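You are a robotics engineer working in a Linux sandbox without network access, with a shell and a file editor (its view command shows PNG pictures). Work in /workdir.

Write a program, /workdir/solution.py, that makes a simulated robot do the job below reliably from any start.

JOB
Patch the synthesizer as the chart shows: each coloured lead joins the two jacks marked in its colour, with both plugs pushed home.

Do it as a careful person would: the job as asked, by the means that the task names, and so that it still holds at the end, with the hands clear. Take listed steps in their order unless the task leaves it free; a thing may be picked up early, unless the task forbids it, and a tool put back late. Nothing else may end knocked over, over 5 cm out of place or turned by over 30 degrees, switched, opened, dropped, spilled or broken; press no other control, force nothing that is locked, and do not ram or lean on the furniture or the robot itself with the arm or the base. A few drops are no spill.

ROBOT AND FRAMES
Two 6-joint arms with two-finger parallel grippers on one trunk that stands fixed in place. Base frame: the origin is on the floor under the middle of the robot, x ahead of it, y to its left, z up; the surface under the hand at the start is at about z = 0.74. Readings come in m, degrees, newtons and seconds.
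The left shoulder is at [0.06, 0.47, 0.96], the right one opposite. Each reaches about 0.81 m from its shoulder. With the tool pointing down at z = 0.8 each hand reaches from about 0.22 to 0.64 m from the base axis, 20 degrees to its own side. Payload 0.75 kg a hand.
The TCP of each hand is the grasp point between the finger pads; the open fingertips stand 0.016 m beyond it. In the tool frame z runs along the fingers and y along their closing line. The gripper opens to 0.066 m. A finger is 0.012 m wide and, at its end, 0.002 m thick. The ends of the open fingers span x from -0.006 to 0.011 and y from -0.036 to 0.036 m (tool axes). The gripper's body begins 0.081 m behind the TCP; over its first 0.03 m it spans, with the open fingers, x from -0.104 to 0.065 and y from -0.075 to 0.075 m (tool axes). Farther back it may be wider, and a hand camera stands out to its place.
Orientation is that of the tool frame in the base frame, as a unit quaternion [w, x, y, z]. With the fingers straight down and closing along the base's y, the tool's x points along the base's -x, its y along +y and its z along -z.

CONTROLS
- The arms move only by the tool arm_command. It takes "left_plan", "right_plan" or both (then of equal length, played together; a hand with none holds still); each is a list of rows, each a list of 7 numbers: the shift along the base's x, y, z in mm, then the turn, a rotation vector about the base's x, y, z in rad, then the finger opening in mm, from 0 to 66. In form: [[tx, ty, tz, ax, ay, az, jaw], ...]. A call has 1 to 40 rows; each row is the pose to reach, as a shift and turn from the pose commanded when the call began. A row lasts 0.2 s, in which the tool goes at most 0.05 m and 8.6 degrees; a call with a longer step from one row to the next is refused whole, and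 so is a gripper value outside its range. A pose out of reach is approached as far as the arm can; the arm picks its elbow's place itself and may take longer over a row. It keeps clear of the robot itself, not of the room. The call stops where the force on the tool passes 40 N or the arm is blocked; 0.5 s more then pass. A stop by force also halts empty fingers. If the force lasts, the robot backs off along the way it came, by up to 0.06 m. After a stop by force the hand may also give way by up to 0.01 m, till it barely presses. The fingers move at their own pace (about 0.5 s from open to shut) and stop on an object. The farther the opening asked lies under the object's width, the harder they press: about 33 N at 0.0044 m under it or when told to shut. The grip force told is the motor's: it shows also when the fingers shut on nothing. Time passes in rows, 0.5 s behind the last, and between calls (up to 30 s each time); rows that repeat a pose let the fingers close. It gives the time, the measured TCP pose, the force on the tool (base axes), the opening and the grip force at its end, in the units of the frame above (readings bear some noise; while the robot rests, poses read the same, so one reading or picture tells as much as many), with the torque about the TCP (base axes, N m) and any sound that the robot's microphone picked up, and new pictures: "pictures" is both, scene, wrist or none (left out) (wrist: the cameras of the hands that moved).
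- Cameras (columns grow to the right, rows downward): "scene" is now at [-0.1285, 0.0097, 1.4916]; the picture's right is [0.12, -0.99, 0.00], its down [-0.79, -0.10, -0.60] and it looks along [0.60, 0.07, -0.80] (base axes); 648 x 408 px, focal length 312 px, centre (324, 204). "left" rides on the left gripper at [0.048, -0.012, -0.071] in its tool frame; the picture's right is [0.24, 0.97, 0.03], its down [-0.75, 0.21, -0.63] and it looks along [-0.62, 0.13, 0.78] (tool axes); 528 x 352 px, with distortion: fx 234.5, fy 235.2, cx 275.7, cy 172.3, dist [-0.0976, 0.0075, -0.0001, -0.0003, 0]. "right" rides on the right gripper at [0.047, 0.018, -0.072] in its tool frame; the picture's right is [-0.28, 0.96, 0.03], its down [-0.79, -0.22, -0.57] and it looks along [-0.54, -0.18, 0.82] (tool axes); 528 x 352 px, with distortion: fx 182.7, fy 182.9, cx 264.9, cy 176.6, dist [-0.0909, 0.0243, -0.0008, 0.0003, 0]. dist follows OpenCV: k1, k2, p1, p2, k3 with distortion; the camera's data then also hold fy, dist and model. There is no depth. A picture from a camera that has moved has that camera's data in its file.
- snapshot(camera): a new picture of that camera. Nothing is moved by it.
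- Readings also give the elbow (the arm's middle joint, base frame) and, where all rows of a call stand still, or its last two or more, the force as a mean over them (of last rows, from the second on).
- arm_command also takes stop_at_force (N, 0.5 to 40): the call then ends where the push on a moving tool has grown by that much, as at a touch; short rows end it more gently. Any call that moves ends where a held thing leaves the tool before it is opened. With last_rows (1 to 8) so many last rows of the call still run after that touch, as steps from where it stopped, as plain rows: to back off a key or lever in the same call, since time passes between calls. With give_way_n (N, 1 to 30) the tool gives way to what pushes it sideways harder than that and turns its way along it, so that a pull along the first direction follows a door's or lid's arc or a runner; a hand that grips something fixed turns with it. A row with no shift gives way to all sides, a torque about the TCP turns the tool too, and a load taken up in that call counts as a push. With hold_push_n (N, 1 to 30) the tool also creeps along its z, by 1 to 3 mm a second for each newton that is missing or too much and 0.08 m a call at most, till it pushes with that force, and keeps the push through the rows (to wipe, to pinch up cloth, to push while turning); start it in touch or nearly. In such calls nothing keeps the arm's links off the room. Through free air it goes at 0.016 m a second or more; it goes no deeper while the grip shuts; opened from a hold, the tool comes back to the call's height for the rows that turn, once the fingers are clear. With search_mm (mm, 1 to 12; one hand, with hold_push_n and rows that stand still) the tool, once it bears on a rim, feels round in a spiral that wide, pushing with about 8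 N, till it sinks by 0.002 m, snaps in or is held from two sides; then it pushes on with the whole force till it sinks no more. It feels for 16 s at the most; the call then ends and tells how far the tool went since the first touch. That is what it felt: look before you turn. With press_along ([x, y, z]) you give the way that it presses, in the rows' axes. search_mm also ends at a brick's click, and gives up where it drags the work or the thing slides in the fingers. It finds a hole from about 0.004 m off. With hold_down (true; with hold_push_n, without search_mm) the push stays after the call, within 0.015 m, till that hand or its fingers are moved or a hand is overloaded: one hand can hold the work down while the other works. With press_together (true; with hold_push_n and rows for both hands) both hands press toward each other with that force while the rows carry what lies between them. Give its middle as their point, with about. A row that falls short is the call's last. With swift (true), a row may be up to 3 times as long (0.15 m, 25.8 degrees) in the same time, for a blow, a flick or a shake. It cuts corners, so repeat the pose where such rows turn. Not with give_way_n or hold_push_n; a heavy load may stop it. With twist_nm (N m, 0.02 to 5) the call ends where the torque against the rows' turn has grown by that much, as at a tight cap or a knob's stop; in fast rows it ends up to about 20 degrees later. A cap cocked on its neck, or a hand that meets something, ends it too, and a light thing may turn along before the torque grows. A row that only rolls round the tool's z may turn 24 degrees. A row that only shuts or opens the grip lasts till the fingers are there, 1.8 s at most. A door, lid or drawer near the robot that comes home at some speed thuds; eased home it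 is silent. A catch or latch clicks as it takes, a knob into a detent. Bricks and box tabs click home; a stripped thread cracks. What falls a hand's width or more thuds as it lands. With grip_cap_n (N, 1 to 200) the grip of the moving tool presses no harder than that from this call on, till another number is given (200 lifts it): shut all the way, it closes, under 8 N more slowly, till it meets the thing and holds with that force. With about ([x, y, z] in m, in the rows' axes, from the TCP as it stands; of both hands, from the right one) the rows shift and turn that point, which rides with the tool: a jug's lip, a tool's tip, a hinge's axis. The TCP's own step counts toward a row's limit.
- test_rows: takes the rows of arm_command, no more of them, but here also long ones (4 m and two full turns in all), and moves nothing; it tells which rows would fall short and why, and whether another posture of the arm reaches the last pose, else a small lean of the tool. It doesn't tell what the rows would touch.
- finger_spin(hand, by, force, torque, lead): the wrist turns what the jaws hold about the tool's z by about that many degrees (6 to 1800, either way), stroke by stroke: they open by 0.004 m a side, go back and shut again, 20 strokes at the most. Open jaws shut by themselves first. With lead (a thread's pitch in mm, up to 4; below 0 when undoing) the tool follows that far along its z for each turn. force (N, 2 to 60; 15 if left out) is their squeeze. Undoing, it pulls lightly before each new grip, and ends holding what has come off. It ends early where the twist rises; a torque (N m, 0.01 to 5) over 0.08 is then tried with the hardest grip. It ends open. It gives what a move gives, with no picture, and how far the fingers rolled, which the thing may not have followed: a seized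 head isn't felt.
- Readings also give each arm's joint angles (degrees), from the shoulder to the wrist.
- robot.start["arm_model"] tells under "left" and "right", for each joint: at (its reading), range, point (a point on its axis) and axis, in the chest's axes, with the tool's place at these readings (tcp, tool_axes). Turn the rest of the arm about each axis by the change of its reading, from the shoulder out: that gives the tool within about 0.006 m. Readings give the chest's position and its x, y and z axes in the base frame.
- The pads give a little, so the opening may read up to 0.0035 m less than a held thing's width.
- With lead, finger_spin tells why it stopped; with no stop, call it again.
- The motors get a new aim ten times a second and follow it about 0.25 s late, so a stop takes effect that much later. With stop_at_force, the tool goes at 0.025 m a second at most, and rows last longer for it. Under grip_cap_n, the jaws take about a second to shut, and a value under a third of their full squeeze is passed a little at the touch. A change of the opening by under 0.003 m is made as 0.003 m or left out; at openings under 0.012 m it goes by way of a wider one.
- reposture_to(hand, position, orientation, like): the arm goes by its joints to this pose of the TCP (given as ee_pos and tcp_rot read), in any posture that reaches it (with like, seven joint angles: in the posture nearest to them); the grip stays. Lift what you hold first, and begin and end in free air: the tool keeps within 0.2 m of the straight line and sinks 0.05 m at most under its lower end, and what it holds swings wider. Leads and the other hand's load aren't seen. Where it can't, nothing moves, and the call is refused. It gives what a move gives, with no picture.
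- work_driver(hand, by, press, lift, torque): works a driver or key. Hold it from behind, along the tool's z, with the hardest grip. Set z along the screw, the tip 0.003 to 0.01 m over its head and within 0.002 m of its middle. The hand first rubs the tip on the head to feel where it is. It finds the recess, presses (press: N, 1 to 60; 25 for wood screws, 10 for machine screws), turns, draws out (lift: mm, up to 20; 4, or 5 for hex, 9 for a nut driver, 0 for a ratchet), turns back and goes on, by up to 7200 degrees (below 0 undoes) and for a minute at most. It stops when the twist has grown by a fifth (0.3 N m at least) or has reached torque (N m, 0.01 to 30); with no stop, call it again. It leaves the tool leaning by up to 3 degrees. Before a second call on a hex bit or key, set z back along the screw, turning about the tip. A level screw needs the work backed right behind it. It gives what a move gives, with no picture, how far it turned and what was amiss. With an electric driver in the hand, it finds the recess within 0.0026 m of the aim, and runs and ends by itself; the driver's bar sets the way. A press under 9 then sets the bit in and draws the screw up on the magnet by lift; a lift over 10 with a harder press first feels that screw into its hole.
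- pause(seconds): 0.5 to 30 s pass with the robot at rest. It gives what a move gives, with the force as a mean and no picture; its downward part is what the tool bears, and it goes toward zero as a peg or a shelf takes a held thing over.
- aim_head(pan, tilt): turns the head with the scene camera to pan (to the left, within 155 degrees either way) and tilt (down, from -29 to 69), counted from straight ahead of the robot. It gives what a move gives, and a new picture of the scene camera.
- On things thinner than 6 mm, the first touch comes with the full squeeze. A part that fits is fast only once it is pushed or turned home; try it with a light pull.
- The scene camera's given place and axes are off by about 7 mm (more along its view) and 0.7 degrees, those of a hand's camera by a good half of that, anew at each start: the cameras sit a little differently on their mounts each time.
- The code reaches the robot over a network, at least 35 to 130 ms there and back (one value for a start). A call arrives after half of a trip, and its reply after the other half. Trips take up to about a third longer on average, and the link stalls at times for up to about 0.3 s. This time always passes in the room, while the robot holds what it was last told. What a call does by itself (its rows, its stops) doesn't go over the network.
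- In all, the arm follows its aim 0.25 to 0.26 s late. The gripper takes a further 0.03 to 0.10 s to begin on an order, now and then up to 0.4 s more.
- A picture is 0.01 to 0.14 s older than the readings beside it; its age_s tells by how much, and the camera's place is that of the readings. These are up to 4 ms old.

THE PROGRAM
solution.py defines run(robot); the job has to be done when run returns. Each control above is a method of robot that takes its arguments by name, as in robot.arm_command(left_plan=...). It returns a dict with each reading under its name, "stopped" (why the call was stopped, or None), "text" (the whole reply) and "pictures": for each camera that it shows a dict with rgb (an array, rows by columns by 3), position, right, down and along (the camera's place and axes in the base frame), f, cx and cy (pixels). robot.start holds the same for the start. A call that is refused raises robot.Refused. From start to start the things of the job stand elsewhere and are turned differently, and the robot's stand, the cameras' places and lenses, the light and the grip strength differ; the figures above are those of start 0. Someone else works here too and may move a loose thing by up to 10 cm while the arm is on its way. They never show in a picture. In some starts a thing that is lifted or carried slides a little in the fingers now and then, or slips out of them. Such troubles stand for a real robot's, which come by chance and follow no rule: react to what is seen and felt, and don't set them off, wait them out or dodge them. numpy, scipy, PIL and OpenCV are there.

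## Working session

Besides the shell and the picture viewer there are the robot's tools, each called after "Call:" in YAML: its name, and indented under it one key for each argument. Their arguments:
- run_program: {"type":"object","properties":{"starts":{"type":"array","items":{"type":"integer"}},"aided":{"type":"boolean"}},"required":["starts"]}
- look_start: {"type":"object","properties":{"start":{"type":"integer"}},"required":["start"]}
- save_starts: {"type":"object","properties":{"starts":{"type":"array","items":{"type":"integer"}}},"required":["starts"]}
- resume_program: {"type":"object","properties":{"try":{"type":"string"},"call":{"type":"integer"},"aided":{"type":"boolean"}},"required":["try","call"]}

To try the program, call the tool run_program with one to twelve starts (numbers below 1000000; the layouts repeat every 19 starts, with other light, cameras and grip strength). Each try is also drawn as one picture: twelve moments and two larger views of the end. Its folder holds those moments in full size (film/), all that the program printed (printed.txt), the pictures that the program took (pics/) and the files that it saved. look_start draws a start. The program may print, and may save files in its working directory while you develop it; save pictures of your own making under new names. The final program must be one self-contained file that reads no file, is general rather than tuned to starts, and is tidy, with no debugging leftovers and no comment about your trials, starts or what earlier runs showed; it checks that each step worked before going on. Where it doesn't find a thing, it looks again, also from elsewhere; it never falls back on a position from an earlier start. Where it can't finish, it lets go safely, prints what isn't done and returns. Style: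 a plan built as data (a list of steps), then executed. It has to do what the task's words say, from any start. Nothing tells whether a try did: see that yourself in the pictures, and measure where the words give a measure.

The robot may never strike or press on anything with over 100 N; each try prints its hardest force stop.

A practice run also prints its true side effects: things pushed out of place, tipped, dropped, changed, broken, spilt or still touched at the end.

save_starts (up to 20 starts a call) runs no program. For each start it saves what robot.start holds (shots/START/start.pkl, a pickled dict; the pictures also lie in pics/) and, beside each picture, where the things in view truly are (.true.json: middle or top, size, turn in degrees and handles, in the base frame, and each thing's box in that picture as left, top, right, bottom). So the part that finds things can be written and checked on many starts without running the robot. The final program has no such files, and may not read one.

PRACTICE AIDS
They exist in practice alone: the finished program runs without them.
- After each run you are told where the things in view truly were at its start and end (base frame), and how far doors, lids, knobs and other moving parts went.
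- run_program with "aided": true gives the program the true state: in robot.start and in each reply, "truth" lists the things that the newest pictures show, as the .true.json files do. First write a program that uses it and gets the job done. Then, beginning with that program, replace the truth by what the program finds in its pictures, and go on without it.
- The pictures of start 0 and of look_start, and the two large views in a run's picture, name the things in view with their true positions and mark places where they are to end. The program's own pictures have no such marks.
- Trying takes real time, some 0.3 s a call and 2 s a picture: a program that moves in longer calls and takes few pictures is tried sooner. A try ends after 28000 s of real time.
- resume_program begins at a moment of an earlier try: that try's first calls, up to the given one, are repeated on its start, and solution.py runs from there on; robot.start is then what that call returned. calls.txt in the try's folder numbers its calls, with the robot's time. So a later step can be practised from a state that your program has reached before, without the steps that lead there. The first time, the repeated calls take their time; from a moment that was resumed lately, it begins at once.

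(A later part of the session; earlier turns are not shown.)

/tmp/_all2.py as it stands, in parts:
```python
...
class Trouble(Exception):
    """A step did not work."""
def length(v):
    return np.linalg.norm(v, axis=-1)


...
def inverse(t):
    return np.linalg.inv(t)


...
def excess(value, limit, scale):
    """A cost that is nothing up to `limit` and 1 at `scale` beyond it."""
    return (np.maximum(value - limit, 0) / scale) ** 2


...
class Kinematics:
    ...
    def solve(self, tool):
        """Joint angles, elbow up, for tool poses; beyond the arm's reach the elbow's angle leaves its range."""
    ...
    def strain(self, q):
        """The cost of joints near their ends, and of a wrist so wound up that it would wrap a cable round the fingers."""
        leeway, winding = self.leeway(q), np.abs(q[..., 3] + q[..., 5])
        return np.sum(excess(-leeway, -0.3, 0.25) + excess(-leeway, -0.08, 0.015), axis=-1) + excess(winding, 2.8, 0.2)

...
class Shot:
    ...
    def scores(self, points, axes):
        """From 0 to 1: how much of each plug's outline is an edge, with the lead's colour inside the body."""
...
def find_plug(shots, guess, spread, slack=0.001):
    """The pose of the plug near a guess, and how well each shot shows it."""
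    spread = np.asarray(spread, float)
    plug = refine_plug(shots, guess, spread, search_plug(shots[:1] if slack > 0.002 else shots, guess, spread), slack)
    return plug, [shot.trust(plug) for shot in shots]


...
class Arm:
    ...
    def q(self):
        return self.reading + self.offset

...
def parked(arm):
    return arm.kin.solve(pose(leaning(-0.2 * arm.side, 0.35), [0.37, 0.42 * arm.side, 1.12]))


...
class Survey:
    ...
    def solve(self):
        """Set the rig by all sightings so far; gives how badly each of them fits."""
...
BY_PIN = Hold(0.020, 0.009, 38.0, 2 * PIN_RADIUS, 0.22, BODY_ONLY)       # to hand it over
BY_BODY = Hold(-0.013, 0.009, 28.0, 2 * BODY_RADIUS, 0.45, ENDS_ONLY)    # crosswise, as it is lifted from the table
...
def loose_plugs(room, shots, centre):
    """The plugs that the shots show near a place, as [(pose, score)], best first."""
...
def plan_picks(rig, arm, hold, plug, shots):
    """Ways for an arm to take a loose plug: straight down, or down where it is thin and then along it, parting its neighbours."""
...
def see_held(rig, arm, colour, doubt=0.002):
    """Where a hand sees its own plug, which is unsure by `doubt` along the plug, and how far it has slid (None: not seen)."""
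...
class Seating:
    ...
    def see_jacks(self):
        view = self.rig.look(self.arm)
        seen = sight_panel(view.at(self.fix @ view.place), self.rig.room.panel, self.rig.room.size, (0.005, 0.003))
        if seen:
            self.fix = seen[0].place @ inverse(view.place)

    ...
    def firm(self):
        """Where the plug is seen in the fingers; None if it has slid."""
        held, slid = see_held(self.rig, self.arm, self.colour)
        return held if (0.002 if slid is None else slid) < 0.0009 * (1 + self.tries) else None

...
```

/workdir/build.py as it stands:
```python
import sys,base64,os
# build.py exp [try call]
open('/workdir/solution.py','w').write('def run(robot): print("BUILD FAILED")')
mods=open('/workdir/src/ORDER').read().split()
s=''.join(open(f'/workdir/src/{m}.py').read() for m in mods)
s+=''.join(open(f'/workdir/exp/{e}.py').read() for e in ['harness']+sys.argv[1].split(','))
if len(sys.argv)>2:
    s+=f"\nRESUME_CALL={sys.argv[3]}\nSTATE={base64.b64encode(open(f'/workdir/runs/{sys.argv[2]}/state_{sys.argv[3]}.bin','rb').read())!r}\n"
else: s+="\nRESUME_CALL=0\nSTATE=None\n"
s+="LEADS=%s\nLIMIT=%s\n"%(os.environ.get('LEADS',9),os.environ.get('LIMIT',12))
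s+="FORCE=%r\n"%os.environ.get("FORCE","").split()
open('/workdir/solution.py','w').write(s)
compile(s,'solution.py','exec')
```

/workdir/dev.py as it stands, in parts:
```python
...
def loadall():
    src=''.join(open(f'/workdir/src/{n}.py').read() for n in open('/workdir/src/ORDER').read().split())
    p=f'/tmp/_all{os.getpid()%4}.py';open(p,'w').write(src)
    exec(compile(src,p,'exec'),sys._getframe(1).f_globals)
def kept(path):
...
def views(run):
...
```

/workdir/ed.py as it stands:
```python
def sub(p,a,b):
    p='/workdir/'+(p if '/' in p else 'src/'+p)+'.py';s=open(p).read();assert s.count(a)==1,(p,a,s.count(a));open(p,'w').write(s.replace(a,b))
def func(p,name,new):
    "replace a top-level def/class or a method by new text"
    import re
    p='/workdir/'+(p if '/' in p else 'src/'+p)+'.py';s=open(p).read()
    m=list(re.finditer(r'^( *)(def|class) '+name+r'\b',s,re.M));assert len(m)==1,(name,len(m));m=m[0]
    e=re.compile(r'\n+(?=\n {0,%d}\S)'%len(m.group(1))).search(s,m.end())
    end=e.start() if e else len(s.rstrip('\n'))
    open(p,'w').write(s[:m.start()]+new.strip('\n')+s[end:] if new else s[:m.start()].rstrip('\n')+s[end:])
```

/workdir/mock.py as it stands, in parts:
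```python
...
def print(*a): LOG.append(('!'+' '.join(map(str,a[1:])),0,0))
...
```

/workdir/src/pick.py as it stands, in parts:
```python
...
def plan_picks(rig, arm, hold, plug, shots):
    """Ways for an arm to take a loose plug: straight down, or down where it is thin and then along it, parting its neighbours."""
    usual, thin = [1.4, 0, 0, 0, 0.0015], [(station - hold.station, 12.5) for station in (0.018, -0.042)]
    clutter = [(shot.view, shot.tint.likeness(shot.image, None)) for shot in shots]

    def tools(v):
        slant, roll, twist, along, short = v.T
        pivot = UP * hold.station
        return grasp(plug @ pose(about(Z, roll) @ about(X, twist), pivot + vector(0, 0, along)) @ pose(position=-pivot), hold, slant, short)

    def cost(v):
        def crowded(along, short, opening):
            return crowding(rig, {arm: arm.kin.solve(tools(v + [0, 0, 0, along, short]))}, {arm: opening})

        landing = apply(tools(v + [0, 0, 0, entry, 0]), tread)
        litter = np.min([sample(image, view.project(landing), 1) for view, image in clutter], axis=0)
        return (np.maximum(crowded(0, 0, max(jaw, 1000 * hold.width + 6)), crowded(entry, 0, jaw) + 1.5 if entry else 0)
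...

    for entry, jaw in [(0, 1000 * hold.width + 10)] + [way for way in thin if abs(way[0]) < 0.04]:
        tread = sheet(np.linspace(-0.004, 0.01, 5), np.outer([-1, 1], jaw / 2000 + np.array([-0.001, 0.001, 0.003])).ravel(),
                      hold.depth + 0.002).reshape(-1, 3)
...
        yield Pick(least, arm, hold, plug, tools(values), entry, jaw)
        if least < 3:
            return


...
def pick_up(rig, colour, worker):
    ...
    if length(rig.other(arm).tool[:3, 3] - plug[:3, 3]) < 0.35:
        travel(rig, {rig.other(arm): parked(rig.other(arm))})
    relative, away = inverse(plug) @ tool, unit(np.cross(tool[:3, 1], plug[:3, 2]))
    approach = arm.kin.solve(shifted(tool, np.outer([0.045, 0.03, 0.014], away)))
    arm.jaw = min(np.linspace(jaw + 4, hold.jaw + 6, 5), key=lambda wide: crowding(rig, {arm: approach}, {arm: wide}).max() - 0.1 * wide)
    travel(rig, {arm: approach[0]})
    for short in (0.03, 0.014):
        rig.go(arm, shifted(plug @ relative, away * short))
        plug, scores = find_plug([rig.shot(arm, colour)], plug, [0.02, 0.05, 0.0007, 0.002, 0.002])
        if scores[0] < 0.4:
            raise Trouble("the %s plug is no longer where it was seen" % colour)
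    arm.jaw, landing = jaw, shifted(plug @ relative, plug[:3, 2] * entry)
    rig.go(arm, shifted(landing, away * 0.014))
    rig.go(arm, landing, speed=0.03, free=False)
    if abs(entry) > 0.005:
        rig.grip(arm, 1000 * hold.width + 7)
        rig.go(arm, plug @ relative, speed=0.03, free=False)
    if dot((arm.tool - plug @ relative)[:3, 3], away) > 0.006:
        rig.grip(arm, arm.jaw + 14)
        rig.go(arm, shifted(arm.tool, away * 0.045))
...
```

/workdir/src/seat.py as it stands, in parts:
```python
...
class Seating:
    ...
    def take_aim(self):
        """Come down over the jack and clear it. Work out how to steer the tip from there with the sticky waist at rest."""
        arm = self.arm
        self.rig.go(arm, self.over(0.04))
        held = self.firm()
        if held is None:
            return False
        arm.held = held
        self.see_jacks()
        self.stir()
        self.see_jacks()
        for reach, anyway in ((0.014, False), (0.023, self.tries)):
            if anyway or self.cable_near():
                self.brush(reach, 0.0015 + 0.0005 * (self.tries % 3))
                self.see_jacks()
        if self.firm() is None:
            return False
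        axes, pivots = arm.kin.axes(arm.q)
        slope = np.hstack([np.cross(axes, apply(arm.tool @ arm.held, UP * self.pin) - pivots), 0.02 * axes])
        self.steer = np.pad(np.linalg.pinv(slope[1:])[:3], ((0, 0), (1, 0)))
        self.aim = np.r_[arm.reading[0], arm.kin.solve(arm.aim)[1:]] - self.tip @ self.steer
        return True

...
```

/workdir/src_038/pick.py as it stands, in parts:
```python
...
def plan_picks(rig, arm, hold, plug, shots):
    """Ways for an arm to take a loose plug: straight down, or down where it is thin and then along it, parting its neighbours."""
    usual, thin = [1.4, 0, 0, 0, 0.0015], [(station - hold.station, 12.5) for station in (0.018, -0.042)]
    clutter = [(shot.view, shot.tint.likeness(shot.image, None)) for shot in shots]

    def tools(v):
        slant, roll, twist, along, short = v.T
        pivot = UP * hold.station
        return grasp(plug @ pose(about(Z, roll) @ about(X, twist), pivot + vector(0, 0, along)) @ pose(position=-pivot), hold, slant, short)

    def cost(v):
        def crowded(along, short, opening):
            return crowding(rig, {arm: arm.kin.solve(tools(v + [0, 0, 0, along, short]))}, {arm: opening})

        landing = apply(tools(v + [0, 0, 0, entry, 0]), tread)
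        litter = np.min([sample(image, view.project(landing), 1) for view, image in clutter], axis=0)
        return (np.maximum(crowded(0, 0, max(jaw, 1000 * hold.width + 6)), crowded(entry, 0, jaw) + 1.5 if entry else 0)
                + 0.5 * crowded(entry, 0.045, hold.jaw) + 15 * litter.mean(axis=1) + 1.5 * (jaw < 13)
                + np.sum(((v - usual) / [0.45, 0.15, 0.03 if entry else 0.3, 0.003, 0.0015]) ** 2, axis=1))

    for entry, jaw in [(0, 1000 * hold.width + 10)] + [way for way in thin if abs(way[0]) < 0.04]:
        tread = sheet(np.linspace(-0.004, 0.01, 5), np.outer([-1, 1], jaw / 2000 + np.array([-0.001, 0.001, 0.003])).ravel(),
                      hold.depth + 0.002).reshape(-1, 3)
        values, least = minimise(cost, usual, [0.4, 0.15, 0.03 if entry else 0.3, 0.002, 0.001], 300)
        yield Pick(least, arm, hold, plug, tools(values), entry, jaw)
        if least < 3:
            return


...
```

```bash
cd /workdir && cat > e6.py <<'E'
from ed import *
sub('pick','''                + np.sum(((v - usual) / [0.45, 0.15, 0.03 if entry else 0.3, 0.003, 0.0015]) ** 2, axis=1))''',
'''                + length((v - usual) / [0.45, 0.25, 0.03 if entry else 0.3, 0.003, 0.0015]) ** 2 + excess(np.abs(v[:, 2]), 0.4, 0.1))''')
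sub('pick','[0.4, 0.15, 0.03 if entry else 0.3, 0.002, 0.001]','[0.4, 0.25, 0.03 if entry else 0.3, 0.002, 0.001]')
E
python e6.py; cat > p2.py <<'E'
from dev import *; loadall()
for run,ns,col in (('39_75',(354,357),'purple'),('39_75',(384,387),'purple')):
    shot,V,F,rig=views(run);rig=kept('039_start75/state_347.bin')[0]
    rig.arms[0].reading=parked(rig.arms[0]);shots=[shot(n,favour=1) for n in ns];arm=rig.arms[1]
    for plug,sc in loose_plugs(rig.room,shots,np.array([.62,-.06,.75]))[:2]:
        print(plug[:3,3].round(3),plug[:3,2].round(2))
        for hold in (BY_PIN,BY_BODY):
            for p in plan_picks(rig,arm,hold,plug,shots):
                r=inverse(plug)@p.tool;q=arm.kin.solve(p.tool)
                print('  ',hold is BY_PIN,'%.1f'%p.cost,p.entry,'y.up %.2f y.axis %.2f z.axis %.2f'%(r[0,1],r[2,1],r[2,2]),'strain %.1f'%arm.kin.strain(q),q.round(2))
E
python p2.py
```

```text
[ 0.648 -0.042  0.753] [-0.31  0.95 -0.  ]
   True 231.4 0 y.up 0.49 y.axis -0.49 z.axis 0.43 strain 186.0 [0.59 1.19 0.86 0.96 0.28 1.37]
   True 217.0 -0.0020000000000000018 y.up 0.75 y.axis 0.05 z.axis 0.14 strain 170.0 [ 0.68  1.19  0.81 -0.41  0.33  2.16]
   False 154.7 0 y.up 0.34 y.axis -0.65 z.axis 0.36 strain 114.9 [0.56 1.15 0.9  0.7  0.31 1.84]
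   False 201.6 0.031 y.up 0.72 y.axis 0.03 z.axis 0.22 strain 96.0 [0.6  1.13 0.9  0.07 0.28 1.66]
   False 179.3 -0.029000000000000005 y.up 0.71 y.axis -0.00 z.axis 0.32 strain 116.8 [0.57 1.15 0.88 0.49 0.31 1.28]
[ 0.609 -0.069  0.754] [-0.3   0.95 -0.01]
   True 23.9 0 y.up 0.33 y.axis -0.56 z.axis 0.42 strain 6.8 [0.58 1.03 1.13 0.88 0.31 1.58]
   True 21.0 -0.0020000000000000018 y.up 0.63 y.axis 0.00 z.axis 0.23 strain 5.7 [0.65 1.02 1.08 0.01 0.33 1.82]
   False 16.5 0 y.up 0.34 y.axis -0.48 z.axis 0.43 strain 2.7 [0.52 1.01 1.13 0.84 0.41 1.5 ]
   False 31.0 0.031 y.up 0.56 y.axis -0.01 z.axis 0.26 strain 2.4 [0.58 1.01 1.06 0.24 0.44 1.59]
   False 34.7 -0.029000000000000005 y.up 0.53 y.axis -0.01 z.axis 0.21 strain 6.3 [0.6  1.03 1.01 0.1  0.51 1.74]
[ 0.648 -0.042  0.753] [-0.31  0.95 -0.01]
   True 239.6 0 y.up 0.78 y.axis 0.06 z.axis 0.13 strain 176.4 [ 0.7   1.19  0.83 -0.66  0.29  2.39]
   True 211.3 -0.0020000000000000018 y.up 0.79 y.axis 0.06 z.axis 0.12 strain 159.6 [ 0.7   1.18  0.86 -0.74  0.29  2.47]
   False 185.7 0 y.up 0.55 y.axis -0.42 z.axis 0.28 strain 119.7 [0.59 1.15 0.87 0.28 0.3  1.93]
   False 209.0 0.031 y.up 0.73 y.axis -0.01 z.axis 0.21 strain 102.0 [ 0.61  1.13  0.91 -0.06  0.25  1.84]
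   False 186.9 -0.029000000000000005 y.up 0.73 y.axis -0.03 z.axis 0.38 strain 120.4 [0.55 1.15 0.91 0.83 0.28 0.96]
[ 0.61  -0.069  0.752] [-0.3   0.95  0.  ]
   True 38.0 0 y.up 0.26 y.axis -0.63 z.axis 0.41 strain 12.2 [0.6  1.04 1.1  0.8  0.31 1.77]
   True 29.0 -0.0020000000000000018 y.up 0.62 y.axis 0.01 z.axis 0.22 strain 7.5 [ 0.66  1.03  1.06 -0.01  0.35  1.84]
   False 52.4 0 y.up 0.35 y.axis -0.50 z.axis 0.39 strain 4.0 [0.53 1.02 1.12 0.77 0.38 1.59]
   False 57.5 0.031 y.up 0.60 y.axis 0.03 z.axis 0.20 strain 2.9 [0.61 1.01 1.08 0.04 0.38 1.74]
   False 54.6 -0.029000000000000005 y.up 0.59 y.axis -0.01 z.axis 0.14 strain 3.5 [ 0.62  1.01  1.06 -0.11  0.42  1.94]
```

```bash
cd /workdir && cat > e7.py <<'E'
from ed import *
sub('pick','''        plug, scores = find_plug([rig.shot(arm, colour)], plug, [0.02, 0.05, 0.0007, 0.002, 0.002])
        if scores[0] < 0.4:
            raise Trouble("the %s plug is no longer where it was seen" % colour)
''','''        seen, scores = find_plug([rig.shot(arm, colour)], plug, [0.02, 0.05, 0.0007, 0.002, 0.002])
        if scores[0] > 0.4:
            plug = seen
        elif scores[0] < 0.3 - 0.1 * rig.retries:    # a finger may hide much of it
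            raise Trouble("the %s plug is no longer where it was seen" % colour)
''')
func('seat','firm','''    def firm(self, play=0.0009):
        """Where the plug is seen in the fingers; None if it has slid."""
        held, slid = see_held(self.rig, self.arm, self.colour)
        return held if (0.002 if slid is None else slid) < play * (1 + self.tries) else None
''')
sub('seat','''                self.see_jacks()
        if self.firm() is None:
            return False
''','''                self.see_jacks()
                if self.firm(0.0025) is None:
                    return False
''')
sub('seat','''            if self.firm() is None:
                break''','''            if self.firm(0.0015) is None:
                break''')
E
python e7.py && LEADS=1 LIMIT=4 python build.py full 039_start75 347
```

```text
(no output)
```

Call:
resume_program:
  try: "039_start75"
  call: 347

```text
start 75: the program ran to its end; ended at 785 s after 172 calls; force stops 0; side effects: none; picture: runs/040_start75/film.png
truly, at the start (base frame, m): red patch lead middle [0.425, -0.17, 0.751]; red plug middle [0.469, -0.064, 0.755], turned 142.0 degrees; red plug middle [0.503, -0.092, 0.755], turned 141.0 degrees; orange patch lead middle [0.305, 0.499, 0.751]; orange plug middle [0.301, 0.386, 0.755], turned 17.0 degrees; orange plug middle [0.326, 0.392, 0.755], turned -180.0 degrees; yellow patch lead middle [0.246, 0.456, 0.751]; yellow plug middle [0.209, 0.353, 0.755], turned 0.0 degrees; yellow plug middle [0.269, 0.34, 0.755], turned 26.0 degrees; green patch lead middle [0.453, 0.548, 0.751]; green plug middle [0.437, 0.443, 0.755], turned 4.0 degrees; green plug middle [0.464, 0.433, 0.755], turned 173.0 degrees; teal patch lead middle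 [0.581, 0.506, 0.751]; teal plug middle [0.566, 0.398, 0.755], turned 17.0 degrees; teal plug middle [0.657, 0.407, 0.755], turned -159.0 degrees; blue patch lead middle [0.513, -0.211, 0.751]
truly, at the end (base frame, m): red patch lead middle [0.425, -0.17, 0.751]; red plug middle [0.469, -0.064, 0.755], turned 142.0 degrees; red plug middle [0.503, -0.092, 0.755], turned 141.0 degrees; orange patch lead middle [0.305, 0.499, 0.751]; orange plug middle [0.301, 0.386, 0.755], turned 17.0 degrees; orange plug middle [0.326, 0.392, 0.755], turned -180.0 degrees; yellow patch lead middle [0.246, 0.456, 0.751]; yellow plug middle [0.269, 0.34, 0.755], turned 26.0 degrees; green patch lead middle [0.453, 0.548, 0.751]; green plug middle [0.437, 0.443, 0.755], turned 4.0 degrees; green plug middle [0.464, 0.433, 0.755], turned 173.0 degrees; teal patch lead middle [0.581, 0.506, 0.751]; teal plug middle [0.566, 0.398, 0.755], turned 17.0 degrees; teal plug middle [0.657, 0.407, 0.755], turned -159.0 degrees; blue patch lead middle [0.512, -0.211, 0.751]; blue plug middle [0.557, -0.105, 0.755], turned 137.0 degrees
EXC
```

```bash
cd /workdir && ls && python sm.py 40 && wc -l src/*.py
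```

```text
build.py
cg.py
chr.py
cn.py
crop.py
dev.py
e1.py
e2.py
e3.py
e4.py
e5.py
e6.py
e7.py
ed.py
exp
hb.py
hk.py
ho.py
ins.py
km.py
lk.py
m2.py
mock.py
mont.py
o.sh
oc.py
op.py
op2.py
p1.py
p2.py
pics
pr.py
r1.py
r2.py
r3.py
r4.py
r5.py
r6.py
r7.py
r9.py
rf.py
rod.py
runs
sc.py
seg.sh
sg.sh
shots
sm.py
sn.py
solution.py
src
src_029
src_034
src_036
src_036b
src_037
src_038
src_old
start0
t.py
t1.py
t2.py
t3.py
tc.py
tp.py
tw.py
v
vw.py
w1.py
w2.py
w3.py
w4.py
w5.py
wb.py
wh.py
wk.py
wt.py
wv.py
zj.py
start75 
  purple: P347 <right hand got no good hold> P388 <right hand got no good hold> P431 <right hand got no good hold> P472 <right hand got no good hold> Exception: too many troubles
   189 src/arm.py
   113 src/calib.py
    61 src/cam.py
    72 src/chart.py
    57 src/colour.py
   286 src/hand.py
   197 src/kin.py
   144 src/panel.py
   242 src/pick.py
   111 src/plan.py
   213 src/plug.py
   294 src/room.py
   278 src/seat.py
  2257 total
```

```bash
cd /workdir && cat src/pick.py
```

```text
# ---------------------------------------------------------------------------------------------- picking a plug up

# Ways to hold a plug: where along it, how far beyond the TCP, the opening before (mm), the width held, how
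# freely the fingers' slant may be chosen, and the part that still shows.
Hold = namedtuple("Hold", "station depth jaw width freedom part")
BY_PIN = Hold(0.020, 0.009, 38.0, 2 * PIN_RADIUS, 0.22, BODY_ONLY)       # to hand it over
BY_BODY = Hold(-0.013, 0.009, 28.0, 2 * BODY_RADIUS, 0.45, ENDS_ONLY)    # crosswise, as it is lifted from the table
READY = Hold(-0.016, 0.009, 28.0, 2 * BODY_RADIUS, 0.025, FRONT_ONLY)    # along the fingers, to plug it in
ASKEW = READY._replace(freedom=0.45)                                     # the same, but to be gripped afresh
BY_CABLE = Hold(0.0, 0.005, 36.0, 2 * CABLE_RADIUS, 0.3, WHOLE)          # the cable's middle, to keep it off the jack
PAD_GIVE = 0.00118
Pick = namedtuple("Pick", "cost arm hold plug tool entry jaw")
SCAN_SPOTS = [(x, y * side) for x, y in ((0.04, 0.28), (-0.12, 0.28), (0.2, 0.3), (0.0, 0.09), (-0.13, 0.09), (0.16, 0.1))
              for side in (1, -1)]


def grasp(plug, hold, slant, short=0.0):
    """The tool pose for a hold from the plug's x side, fingers `slant` off its axis, stopping `short` of it."""
    axes = about(Y, -slant)
    return plug @ pose(axes, vector(short, 0, hold.station) - axes @ [0.002, 0, hold.depth])


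def centred(held, hold):
    """A plug's pose in the tool's frame once the fingers have drawn it into their middle plane."""
    axes = about(Y, np.arctan2(held[0, 2], held[2, 2]))
    return pose(axes, apply(held, UP * hold.station) * [1, 0, 1] - axes[:, 2] * hold.station)


def close_on(rig, arm, hold, plug, away, play=1.0):
    """Shut the fingers on a plug. If they miss it, or their opening is off by more than `play` (m), draw back along `away`."""
    rig.grip(arm, 0)
    if not arm.grips(hold) or abs(arm.opening + PAD_GIVE - hold.width * rig.room.size) > play:
        rig.grip(arm, 1000 * hold.width + 10)
        rig.go(arm, shifted(arm.tool, away * 0.05))
        raise Trouble("the %s hand got no good hold" % arm.hand)
    arm.hold = hold
    arm.held = arm.gripped = centred(inverse(arm.tool) @ plug, hold)


def let_go(rig, arm, jaw):
    arm.hold = None
    rig.grip(arm, jaw)


def track_panel(rig):
    """See from the head whether the synthesizer has moved, and where to."""
    room, view = rig.room, rig.look_round()
    panel, _, score = find_panel(view, room.panel[2, 3], [room.size])
    if score > 0.35 and length(apply(panel, JACKS) - apply(room.panel, JACKS)).max() > 0.01:
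        room.panel = panel
    seen = sight_panel(view, room.panel, room.size, (0.01, 0.01))
    if seen and len(seen[1]) >= 4:
        was, now = room.jacks[seen[1]], view.on_plane(seen[2], room.panel[:3, 3])
        arms, others = was - was.mean(axis=0), now - now.mean(axis=0)
        spin = about(Z, np.cross(arms, others)[:, 2].sum() / (dot(arms, others).sum() + 0.005))
        if np.median(length(now - was)) > 0.0015:
            room.panel = pose(spin, now.mean(axis=0) - spin @ was.mean(axis=0)) @ room.panel


def overlook(rig):
    """Take the arms aside and see from the head where the synthesizer and the chart are now."""
    travel(rig, {arm: parked(arm) for arm in rig.arms})
    track_panel(rig)
    chart, size, score = find_chart(rig.scene, rig.head_tint, rig.room.table)
    if score > 0.45:
        rig.room.chart, rig.room.chart_size = chart, size


def thick_spots(room, shot, centre, reach, least, off_panel):
    """Places as high as a lying plug where a shot shows the lead's colour as thick as a plug, the plainest first."""
    step = 0.002
    points = centre * LEVEL + sheet(np.arange(-reach[0], reach[0], step), np.arange(-reach[1], reach[1], step),
                                    room.table + BODY_RADIUS * room.size)
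    top = sample(shot.like, shot.view.project(points)) * (shot.view.depth(points) > 0)
    top = cv2.morphologyEx(top, cv2.MORPH_TOPHAT, np.ones((18, 18)))
    strength = cv2.GaussianBlur(top, (0, 0), 0.004 / step) - cv2.GaussianBlur(top, (0, 0), 0.013 / step)
    strength *= room.shows_table(shot.view.eye, points, off_panel)
    if room.anchor is not None:
        strength *= length(np.cross(unit(points - shot.view.eye), apply(room.home(room.anchor), BODY_MIDDLE) - shot.view.eye)) > 0.014
    peaks = (strength >= cv2.dilate(strength, np.ones((7, 7)))) & (strength > least)
    return points[peaks][np.argsort(-strength[peaks])]


def raised_spots(room, shots, centre):
    """Places at any height where all shots show the lead's colour as thick as a plug, the plainest first."""
    steps = np.arange(-0.11, 0.11, 0.003)
    points = centre * LEVEL + vector(steps[:, None, None], steps[:, None], room.table + np.arange(0.006, 0.15, 0.003))
    radii = np.array([sample(cv2.distanceTransform(np.uint8(shot.like > 0.45), cv2.DIST_L2, 5), shot.view.project(points))
                      * shot.view.depth(points) / shot.view.f[0] for shot in shots]) / (BODY_RADIUS * room.size)
    least = radii.min(axis=0)
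    peaks = (least >= maximum_filter(least, 5)) & (least > 0.55) & (radii.max(axis=0) < 1.6)
    spots = points[peaks][np.argsort(np.abs(least[peaks] - 1))]
    return spots[room.chart_gap(spots) > 0.005]


def loose_plugs(room, shots, centre):
    """The plugs that the shots show near a place, as [(pose, score)], best first."""
    found = []

    def fit(spot, axes, spread):
        if all(length(apply(plug, BODY_MIDDLE) - spot) > 0.007 for plug, score in found if score > 0.65):
            points = spot + axes * BODY_LENGTH * 0.55 + DICE.normal(size=axes.shape) * spread[:1:-1] * 1.3
            best = np.argmax(np.mean([shot.scores(points, axes) for shot in shots], axis=0))
            plug = find_plug(shots, pose(frame(axes[best], UP), points[best]), spread)[0]
            scores = [shot.merits(plug[None, :3, 3], plug[None, :3, 2], strict=True) for shot in shots]
            if room.anchor is None or length(apply(plug, BODY_MIDDLE) - apply(room.home(room.anchor), BODY_MIDDLE)) > 0.015:
                found.append((plug, np.mean(scores) - (0.5 * np.std(scores) + 0.03) * (spread is not LYING)))

    for shot in shots:
        for spot in thick_spots(room, shot, centre, (0.13, 0.13), 0.33, True)[:6]:
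            fit(spot, heading(DICE.uniform(0, 7, 500)), LYING)
    if all(score < 0.75 for _, score in found):
        for spot in raised_spots(room, shots, centre)[:10]:
            fit(spot, unit(DICE.normal(size=(3000, 3))), np.array([0.2, 0.2, 0.003, 0.003, 0.003]))
    found.sort(key=lambda entry: -entry[1])
    return [entry for i, entry in enumerate(found) if entry[1] > 0.4 and all(
        length(apply(entry[0], BODY_MIDDLE) - apply(better[0], BODY_MIDDLE)) > 0.011 for better in found[:i])]


def view_spot(rig, arm, spot, colour, aside):
    """A close shot of a place, from `aside` (rad) of the line to the arm's shoulder."""
    outward = bearing(spot - arm.kin.shoulder)
    eye = spot + 0.19 * unit(UP - 0.42 * heading(outward + aside))

    def tools(v):
        axes = turn(v[..., :3] * LEVEL) @ leaning(v[..., 2], 0)
        return pose(axes, spot - axes[..., 2] * v[..., 3:])

    def cost(v):
        return (crowding(rig, {arm: arm.kin.solve(tools(v))}, wary=0.02) + (v[:, 2] - outward) ** 2
                + (length(apply(tools(v), arm.mount[:3, 3]) - eye) / 0.025) ** 2)

    arm.jaw = WIDE
    travel(rig, {arm: arm.kin.solve(tools(feasible(rig, cost, [0, 0, outward, 0.115], [0.25, 0.25, 0.4, 0.015], 200)))})
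    return rig.shot(arm, colour, favour=1)


def plan_picks(rig, arm, hold, plug, shots):
    """Ways for an arm to take a loose plug: straight down, or down where it is thin and then along it, parting its neighbours."""
    usual, thin = [1.4, 0, 0, 0, 0.0015], [(station - hold.station, 12.5) for station in (0.018, -0.042)]
    clutter = [(shot.view, shot.tint.likeness(shot.image, None)) for shot in shots]

    def tools(v):
        slant, roll, twist, along, short = v.T
        pivot = UP * hold.station
        return grasp(plug @ pose(about(Z, roll) @ about(X, twist), pivot + vector(0, 0, along)) @ pose(position=-pivot), hold, slant, short)

    def cost(v):
        def crowded(along, short, opening):
            return crowding(rig, {arm: arm.kin.solve(tools(v + [0, 0, 0, along, short]))}, {arm: opening})

        landing = apply(tools(v + [0, 0, 0, entry, 0]), tread)
        litter = np.min([sample(image, view.project(landing), 1) for view, image in clutter], axis=0)
        return (np.maximum(crowded(0, 0, max(jaw, 1000 * hold.width + 6)), crowded(entry, 0, jaw) + 1.5 if entry else 0)
                + 0.5 * crowded(entry, 0.04, jaw + 8) + 15 * litter.mean(axis=1) + 1.5 * (jaw < 13)
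                + length((v - usual) / [0.45, 0.25, 0.03 if entry else 0.3, 0.003, 0.0015]) ** 2 + excess(np.abs(v[:, 2]), 0.4, 0.1))

    for entry, jaw in [(0, 1000 * hold.width + 10)] + [way for way in thin if abs(way[0]) < 0.04]:
        tread = sheet(np.linspace(-0.004, 0.01, 5), np.outer([-1, 1], jaw / 2000 + np.array([-0.001, 0.001, 0.003])).ravel(),
                      hold.depth + 0.002).reshape(-1, 3)
        values, least = minimise(cost, usual, [0.4, 0.25, 0.03 if entry else 0.3, 0.002, 0.001], 300)
        yield Pick(least, arm, hold, plug, tools(values), entry, jaw)
        if least < 3:
            return


def search_lead(rig, colour, worker):
    """Look for a loose plug of a lead, first where the head sees its colour, and choose how to take it."""
    room, best, seen = rig.room, None, []
    shot = Shot(rig.scene, rig.head_tint, colour, room.size)
    spots = list(thick_spots(room, shot, vector(0.53, 0, 0), (0.34, 0.6), 0.22, colour == "white")[:4])
    for number, spot in enumerate(spots + [apply(room.panel, vector(x, y, 0.007 - CASE_HEIGHT)) for x, y in SCAN_SPOTS]):
        if best and best.cost < 8 * max(1, number - len(spots)):
            break
        on_top = rig.scene.on_plane(rig.scene.project(spot), room.panel[:3, 3]) if number < len(spots) else spot + UP * CASE_HEIGHT
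        spot = on_top if room.gap(on_top) < 0.008 else spot
        if any(length(spot - other) < 0.05 for other in seen):
            continue
        seen.append(spot)
        looker = min(rig.arms, key=lambda arm: length(spot - arm.kin.shoulder))
        if length(rig.other(looker).tool[:3, 3] - spot) < 0.35:
            travel(rig, {rig.other(looker): parked(rig.other(looker))})
        shots = [view_spot(rig, looker, spot, colour, aside) for aside in (-0.8, 0.8)]
        for plug, score in loose_plugs(room, shots, spot)[:2]:
            for arm in [arm for arm in rig.arms if length(plug[:3, 3] - arm.kin.shoulder) < 0.78]:
                for pick in plan_picks(rig, arm, BY_BODY if arm is worker else BY_PIN, plug, shots):
                    pick = pick._replace(cost=pick.cost + excess(-score, -0.8, 0.08) + 2 * (arm is worker))
                    best = pick if best is None or pick.cost < best.cost else best
    if best is None or best.cost > 80:
        raise Trouble("no %s plug was found that can be picked up" % colour)
    return best


def lift_lead(rig, arm):
    """Straight up, a lead slips out from under its neighbours and does not drag them."""
    rig.move({arm: [nearby(rig, arm, shifted(arm.tool, UP * height), 0.05) for height in (0.12, 0.24, 0.35)]}, 0.15)


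def pick_up(rig, colour, worker):
    """Lift a loose plug of a lead: the working hand takes its body, the other hand its pin."""
    overlook(rig)
    _, arm, hold, plug, tool, entry, jaw = search_lead(rig, colour, worker)
    if length(rig.other(arm).tool[:3, 3] - plug[:3, 3]) < 0.35:
        travel(rig, {rig.other(arm): parked(rig.other(arm))})
    relative, away = inverse(plug) @ tool, unit(np.cross(tool[:3, 1], plug[:3, 2]))
    approach = arm.kin.solve(shifted(tool, np.outer([0.045, 0.03, 0.014], away)))
    arm.jaw = min(np.linspace(jaw + 4, hold.jaw + 6, 5), key=lambda wide: crowding(rig, {arm: approach}, {arm: wide}).max() - 0.1 * wide)
    travel(rig, {arm: approach[0]})
    for short in (0.03, 0.014):
        rig.go(arm, shifted(plug @ relative, away * short))
        seen, scores = find_plug([rig.shot(arm, colour)], plug, [0.02, 0.05, 0.0007, 0.002, 0.002])
        if scores[0] > 0.4:
            plug = seen
        elif scores[0] < 0.3 - 0.1 * rig.retries:    # a finger may hide much of it
            raise Trouble("the %s plug is no longer where it was seen" % colour)
    arm.jaw, landing = jaw, shifted(plug @ relative, plug[:3, 2] * entry)
    rig.go(arm, shifted(landing, away * 0.014))
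    rig.go(arm, landing, speed=0.03, free=False)
    if abs(entry) > 0.005:
        rig.grip(arm, 1000 * hold.width + 7)
        rig.go(arm, plug @ relative, speed=0.03, free=False)
    if dot((arm.tool - plug @ relative)[:3, 3], away) > 0.006:
        rig.grip(arm, arm.jaw + 14)
        rig.go(arm, shifted(arm.tool, away * 0.045))
        raise Trouble("something lies in the way of the %s plug" % colour)
    close_on(rig, arm, hold, plug, away)
    rig.go(arm, shifted(arm.tool, away * 0.045))
    if rig.room.anchor is None:
        lift_lead(rig, arm)


def put_down(rig, arm):
    """Lay the held plug on the table beside the synthesizer, or on the panel if its lead is plugged in there."""
    room = rig.room
    spot = apply(room.panel, [0.03, 0.3 * arm.side, -0.03]) if room.anchor is None else room.jacks[room.anchor] + [-0.07, 0, 0.06]
    tool = pose(leaning(bearing(spot - arm.kin.shoulder), 0.4), spot)
    for height in (0.35, 0.17, 0.0) if room.anchor is None else (0.0,):
        travel(rig, {arm: nearby(rig, arm, shifted(tool, UP * height), 0.04), rig.other(arm): parked(rig.other(arm))}, 0.15)
    let_go(rig, arm, WIDE)
    withdraw(rig, arm, 3)
```

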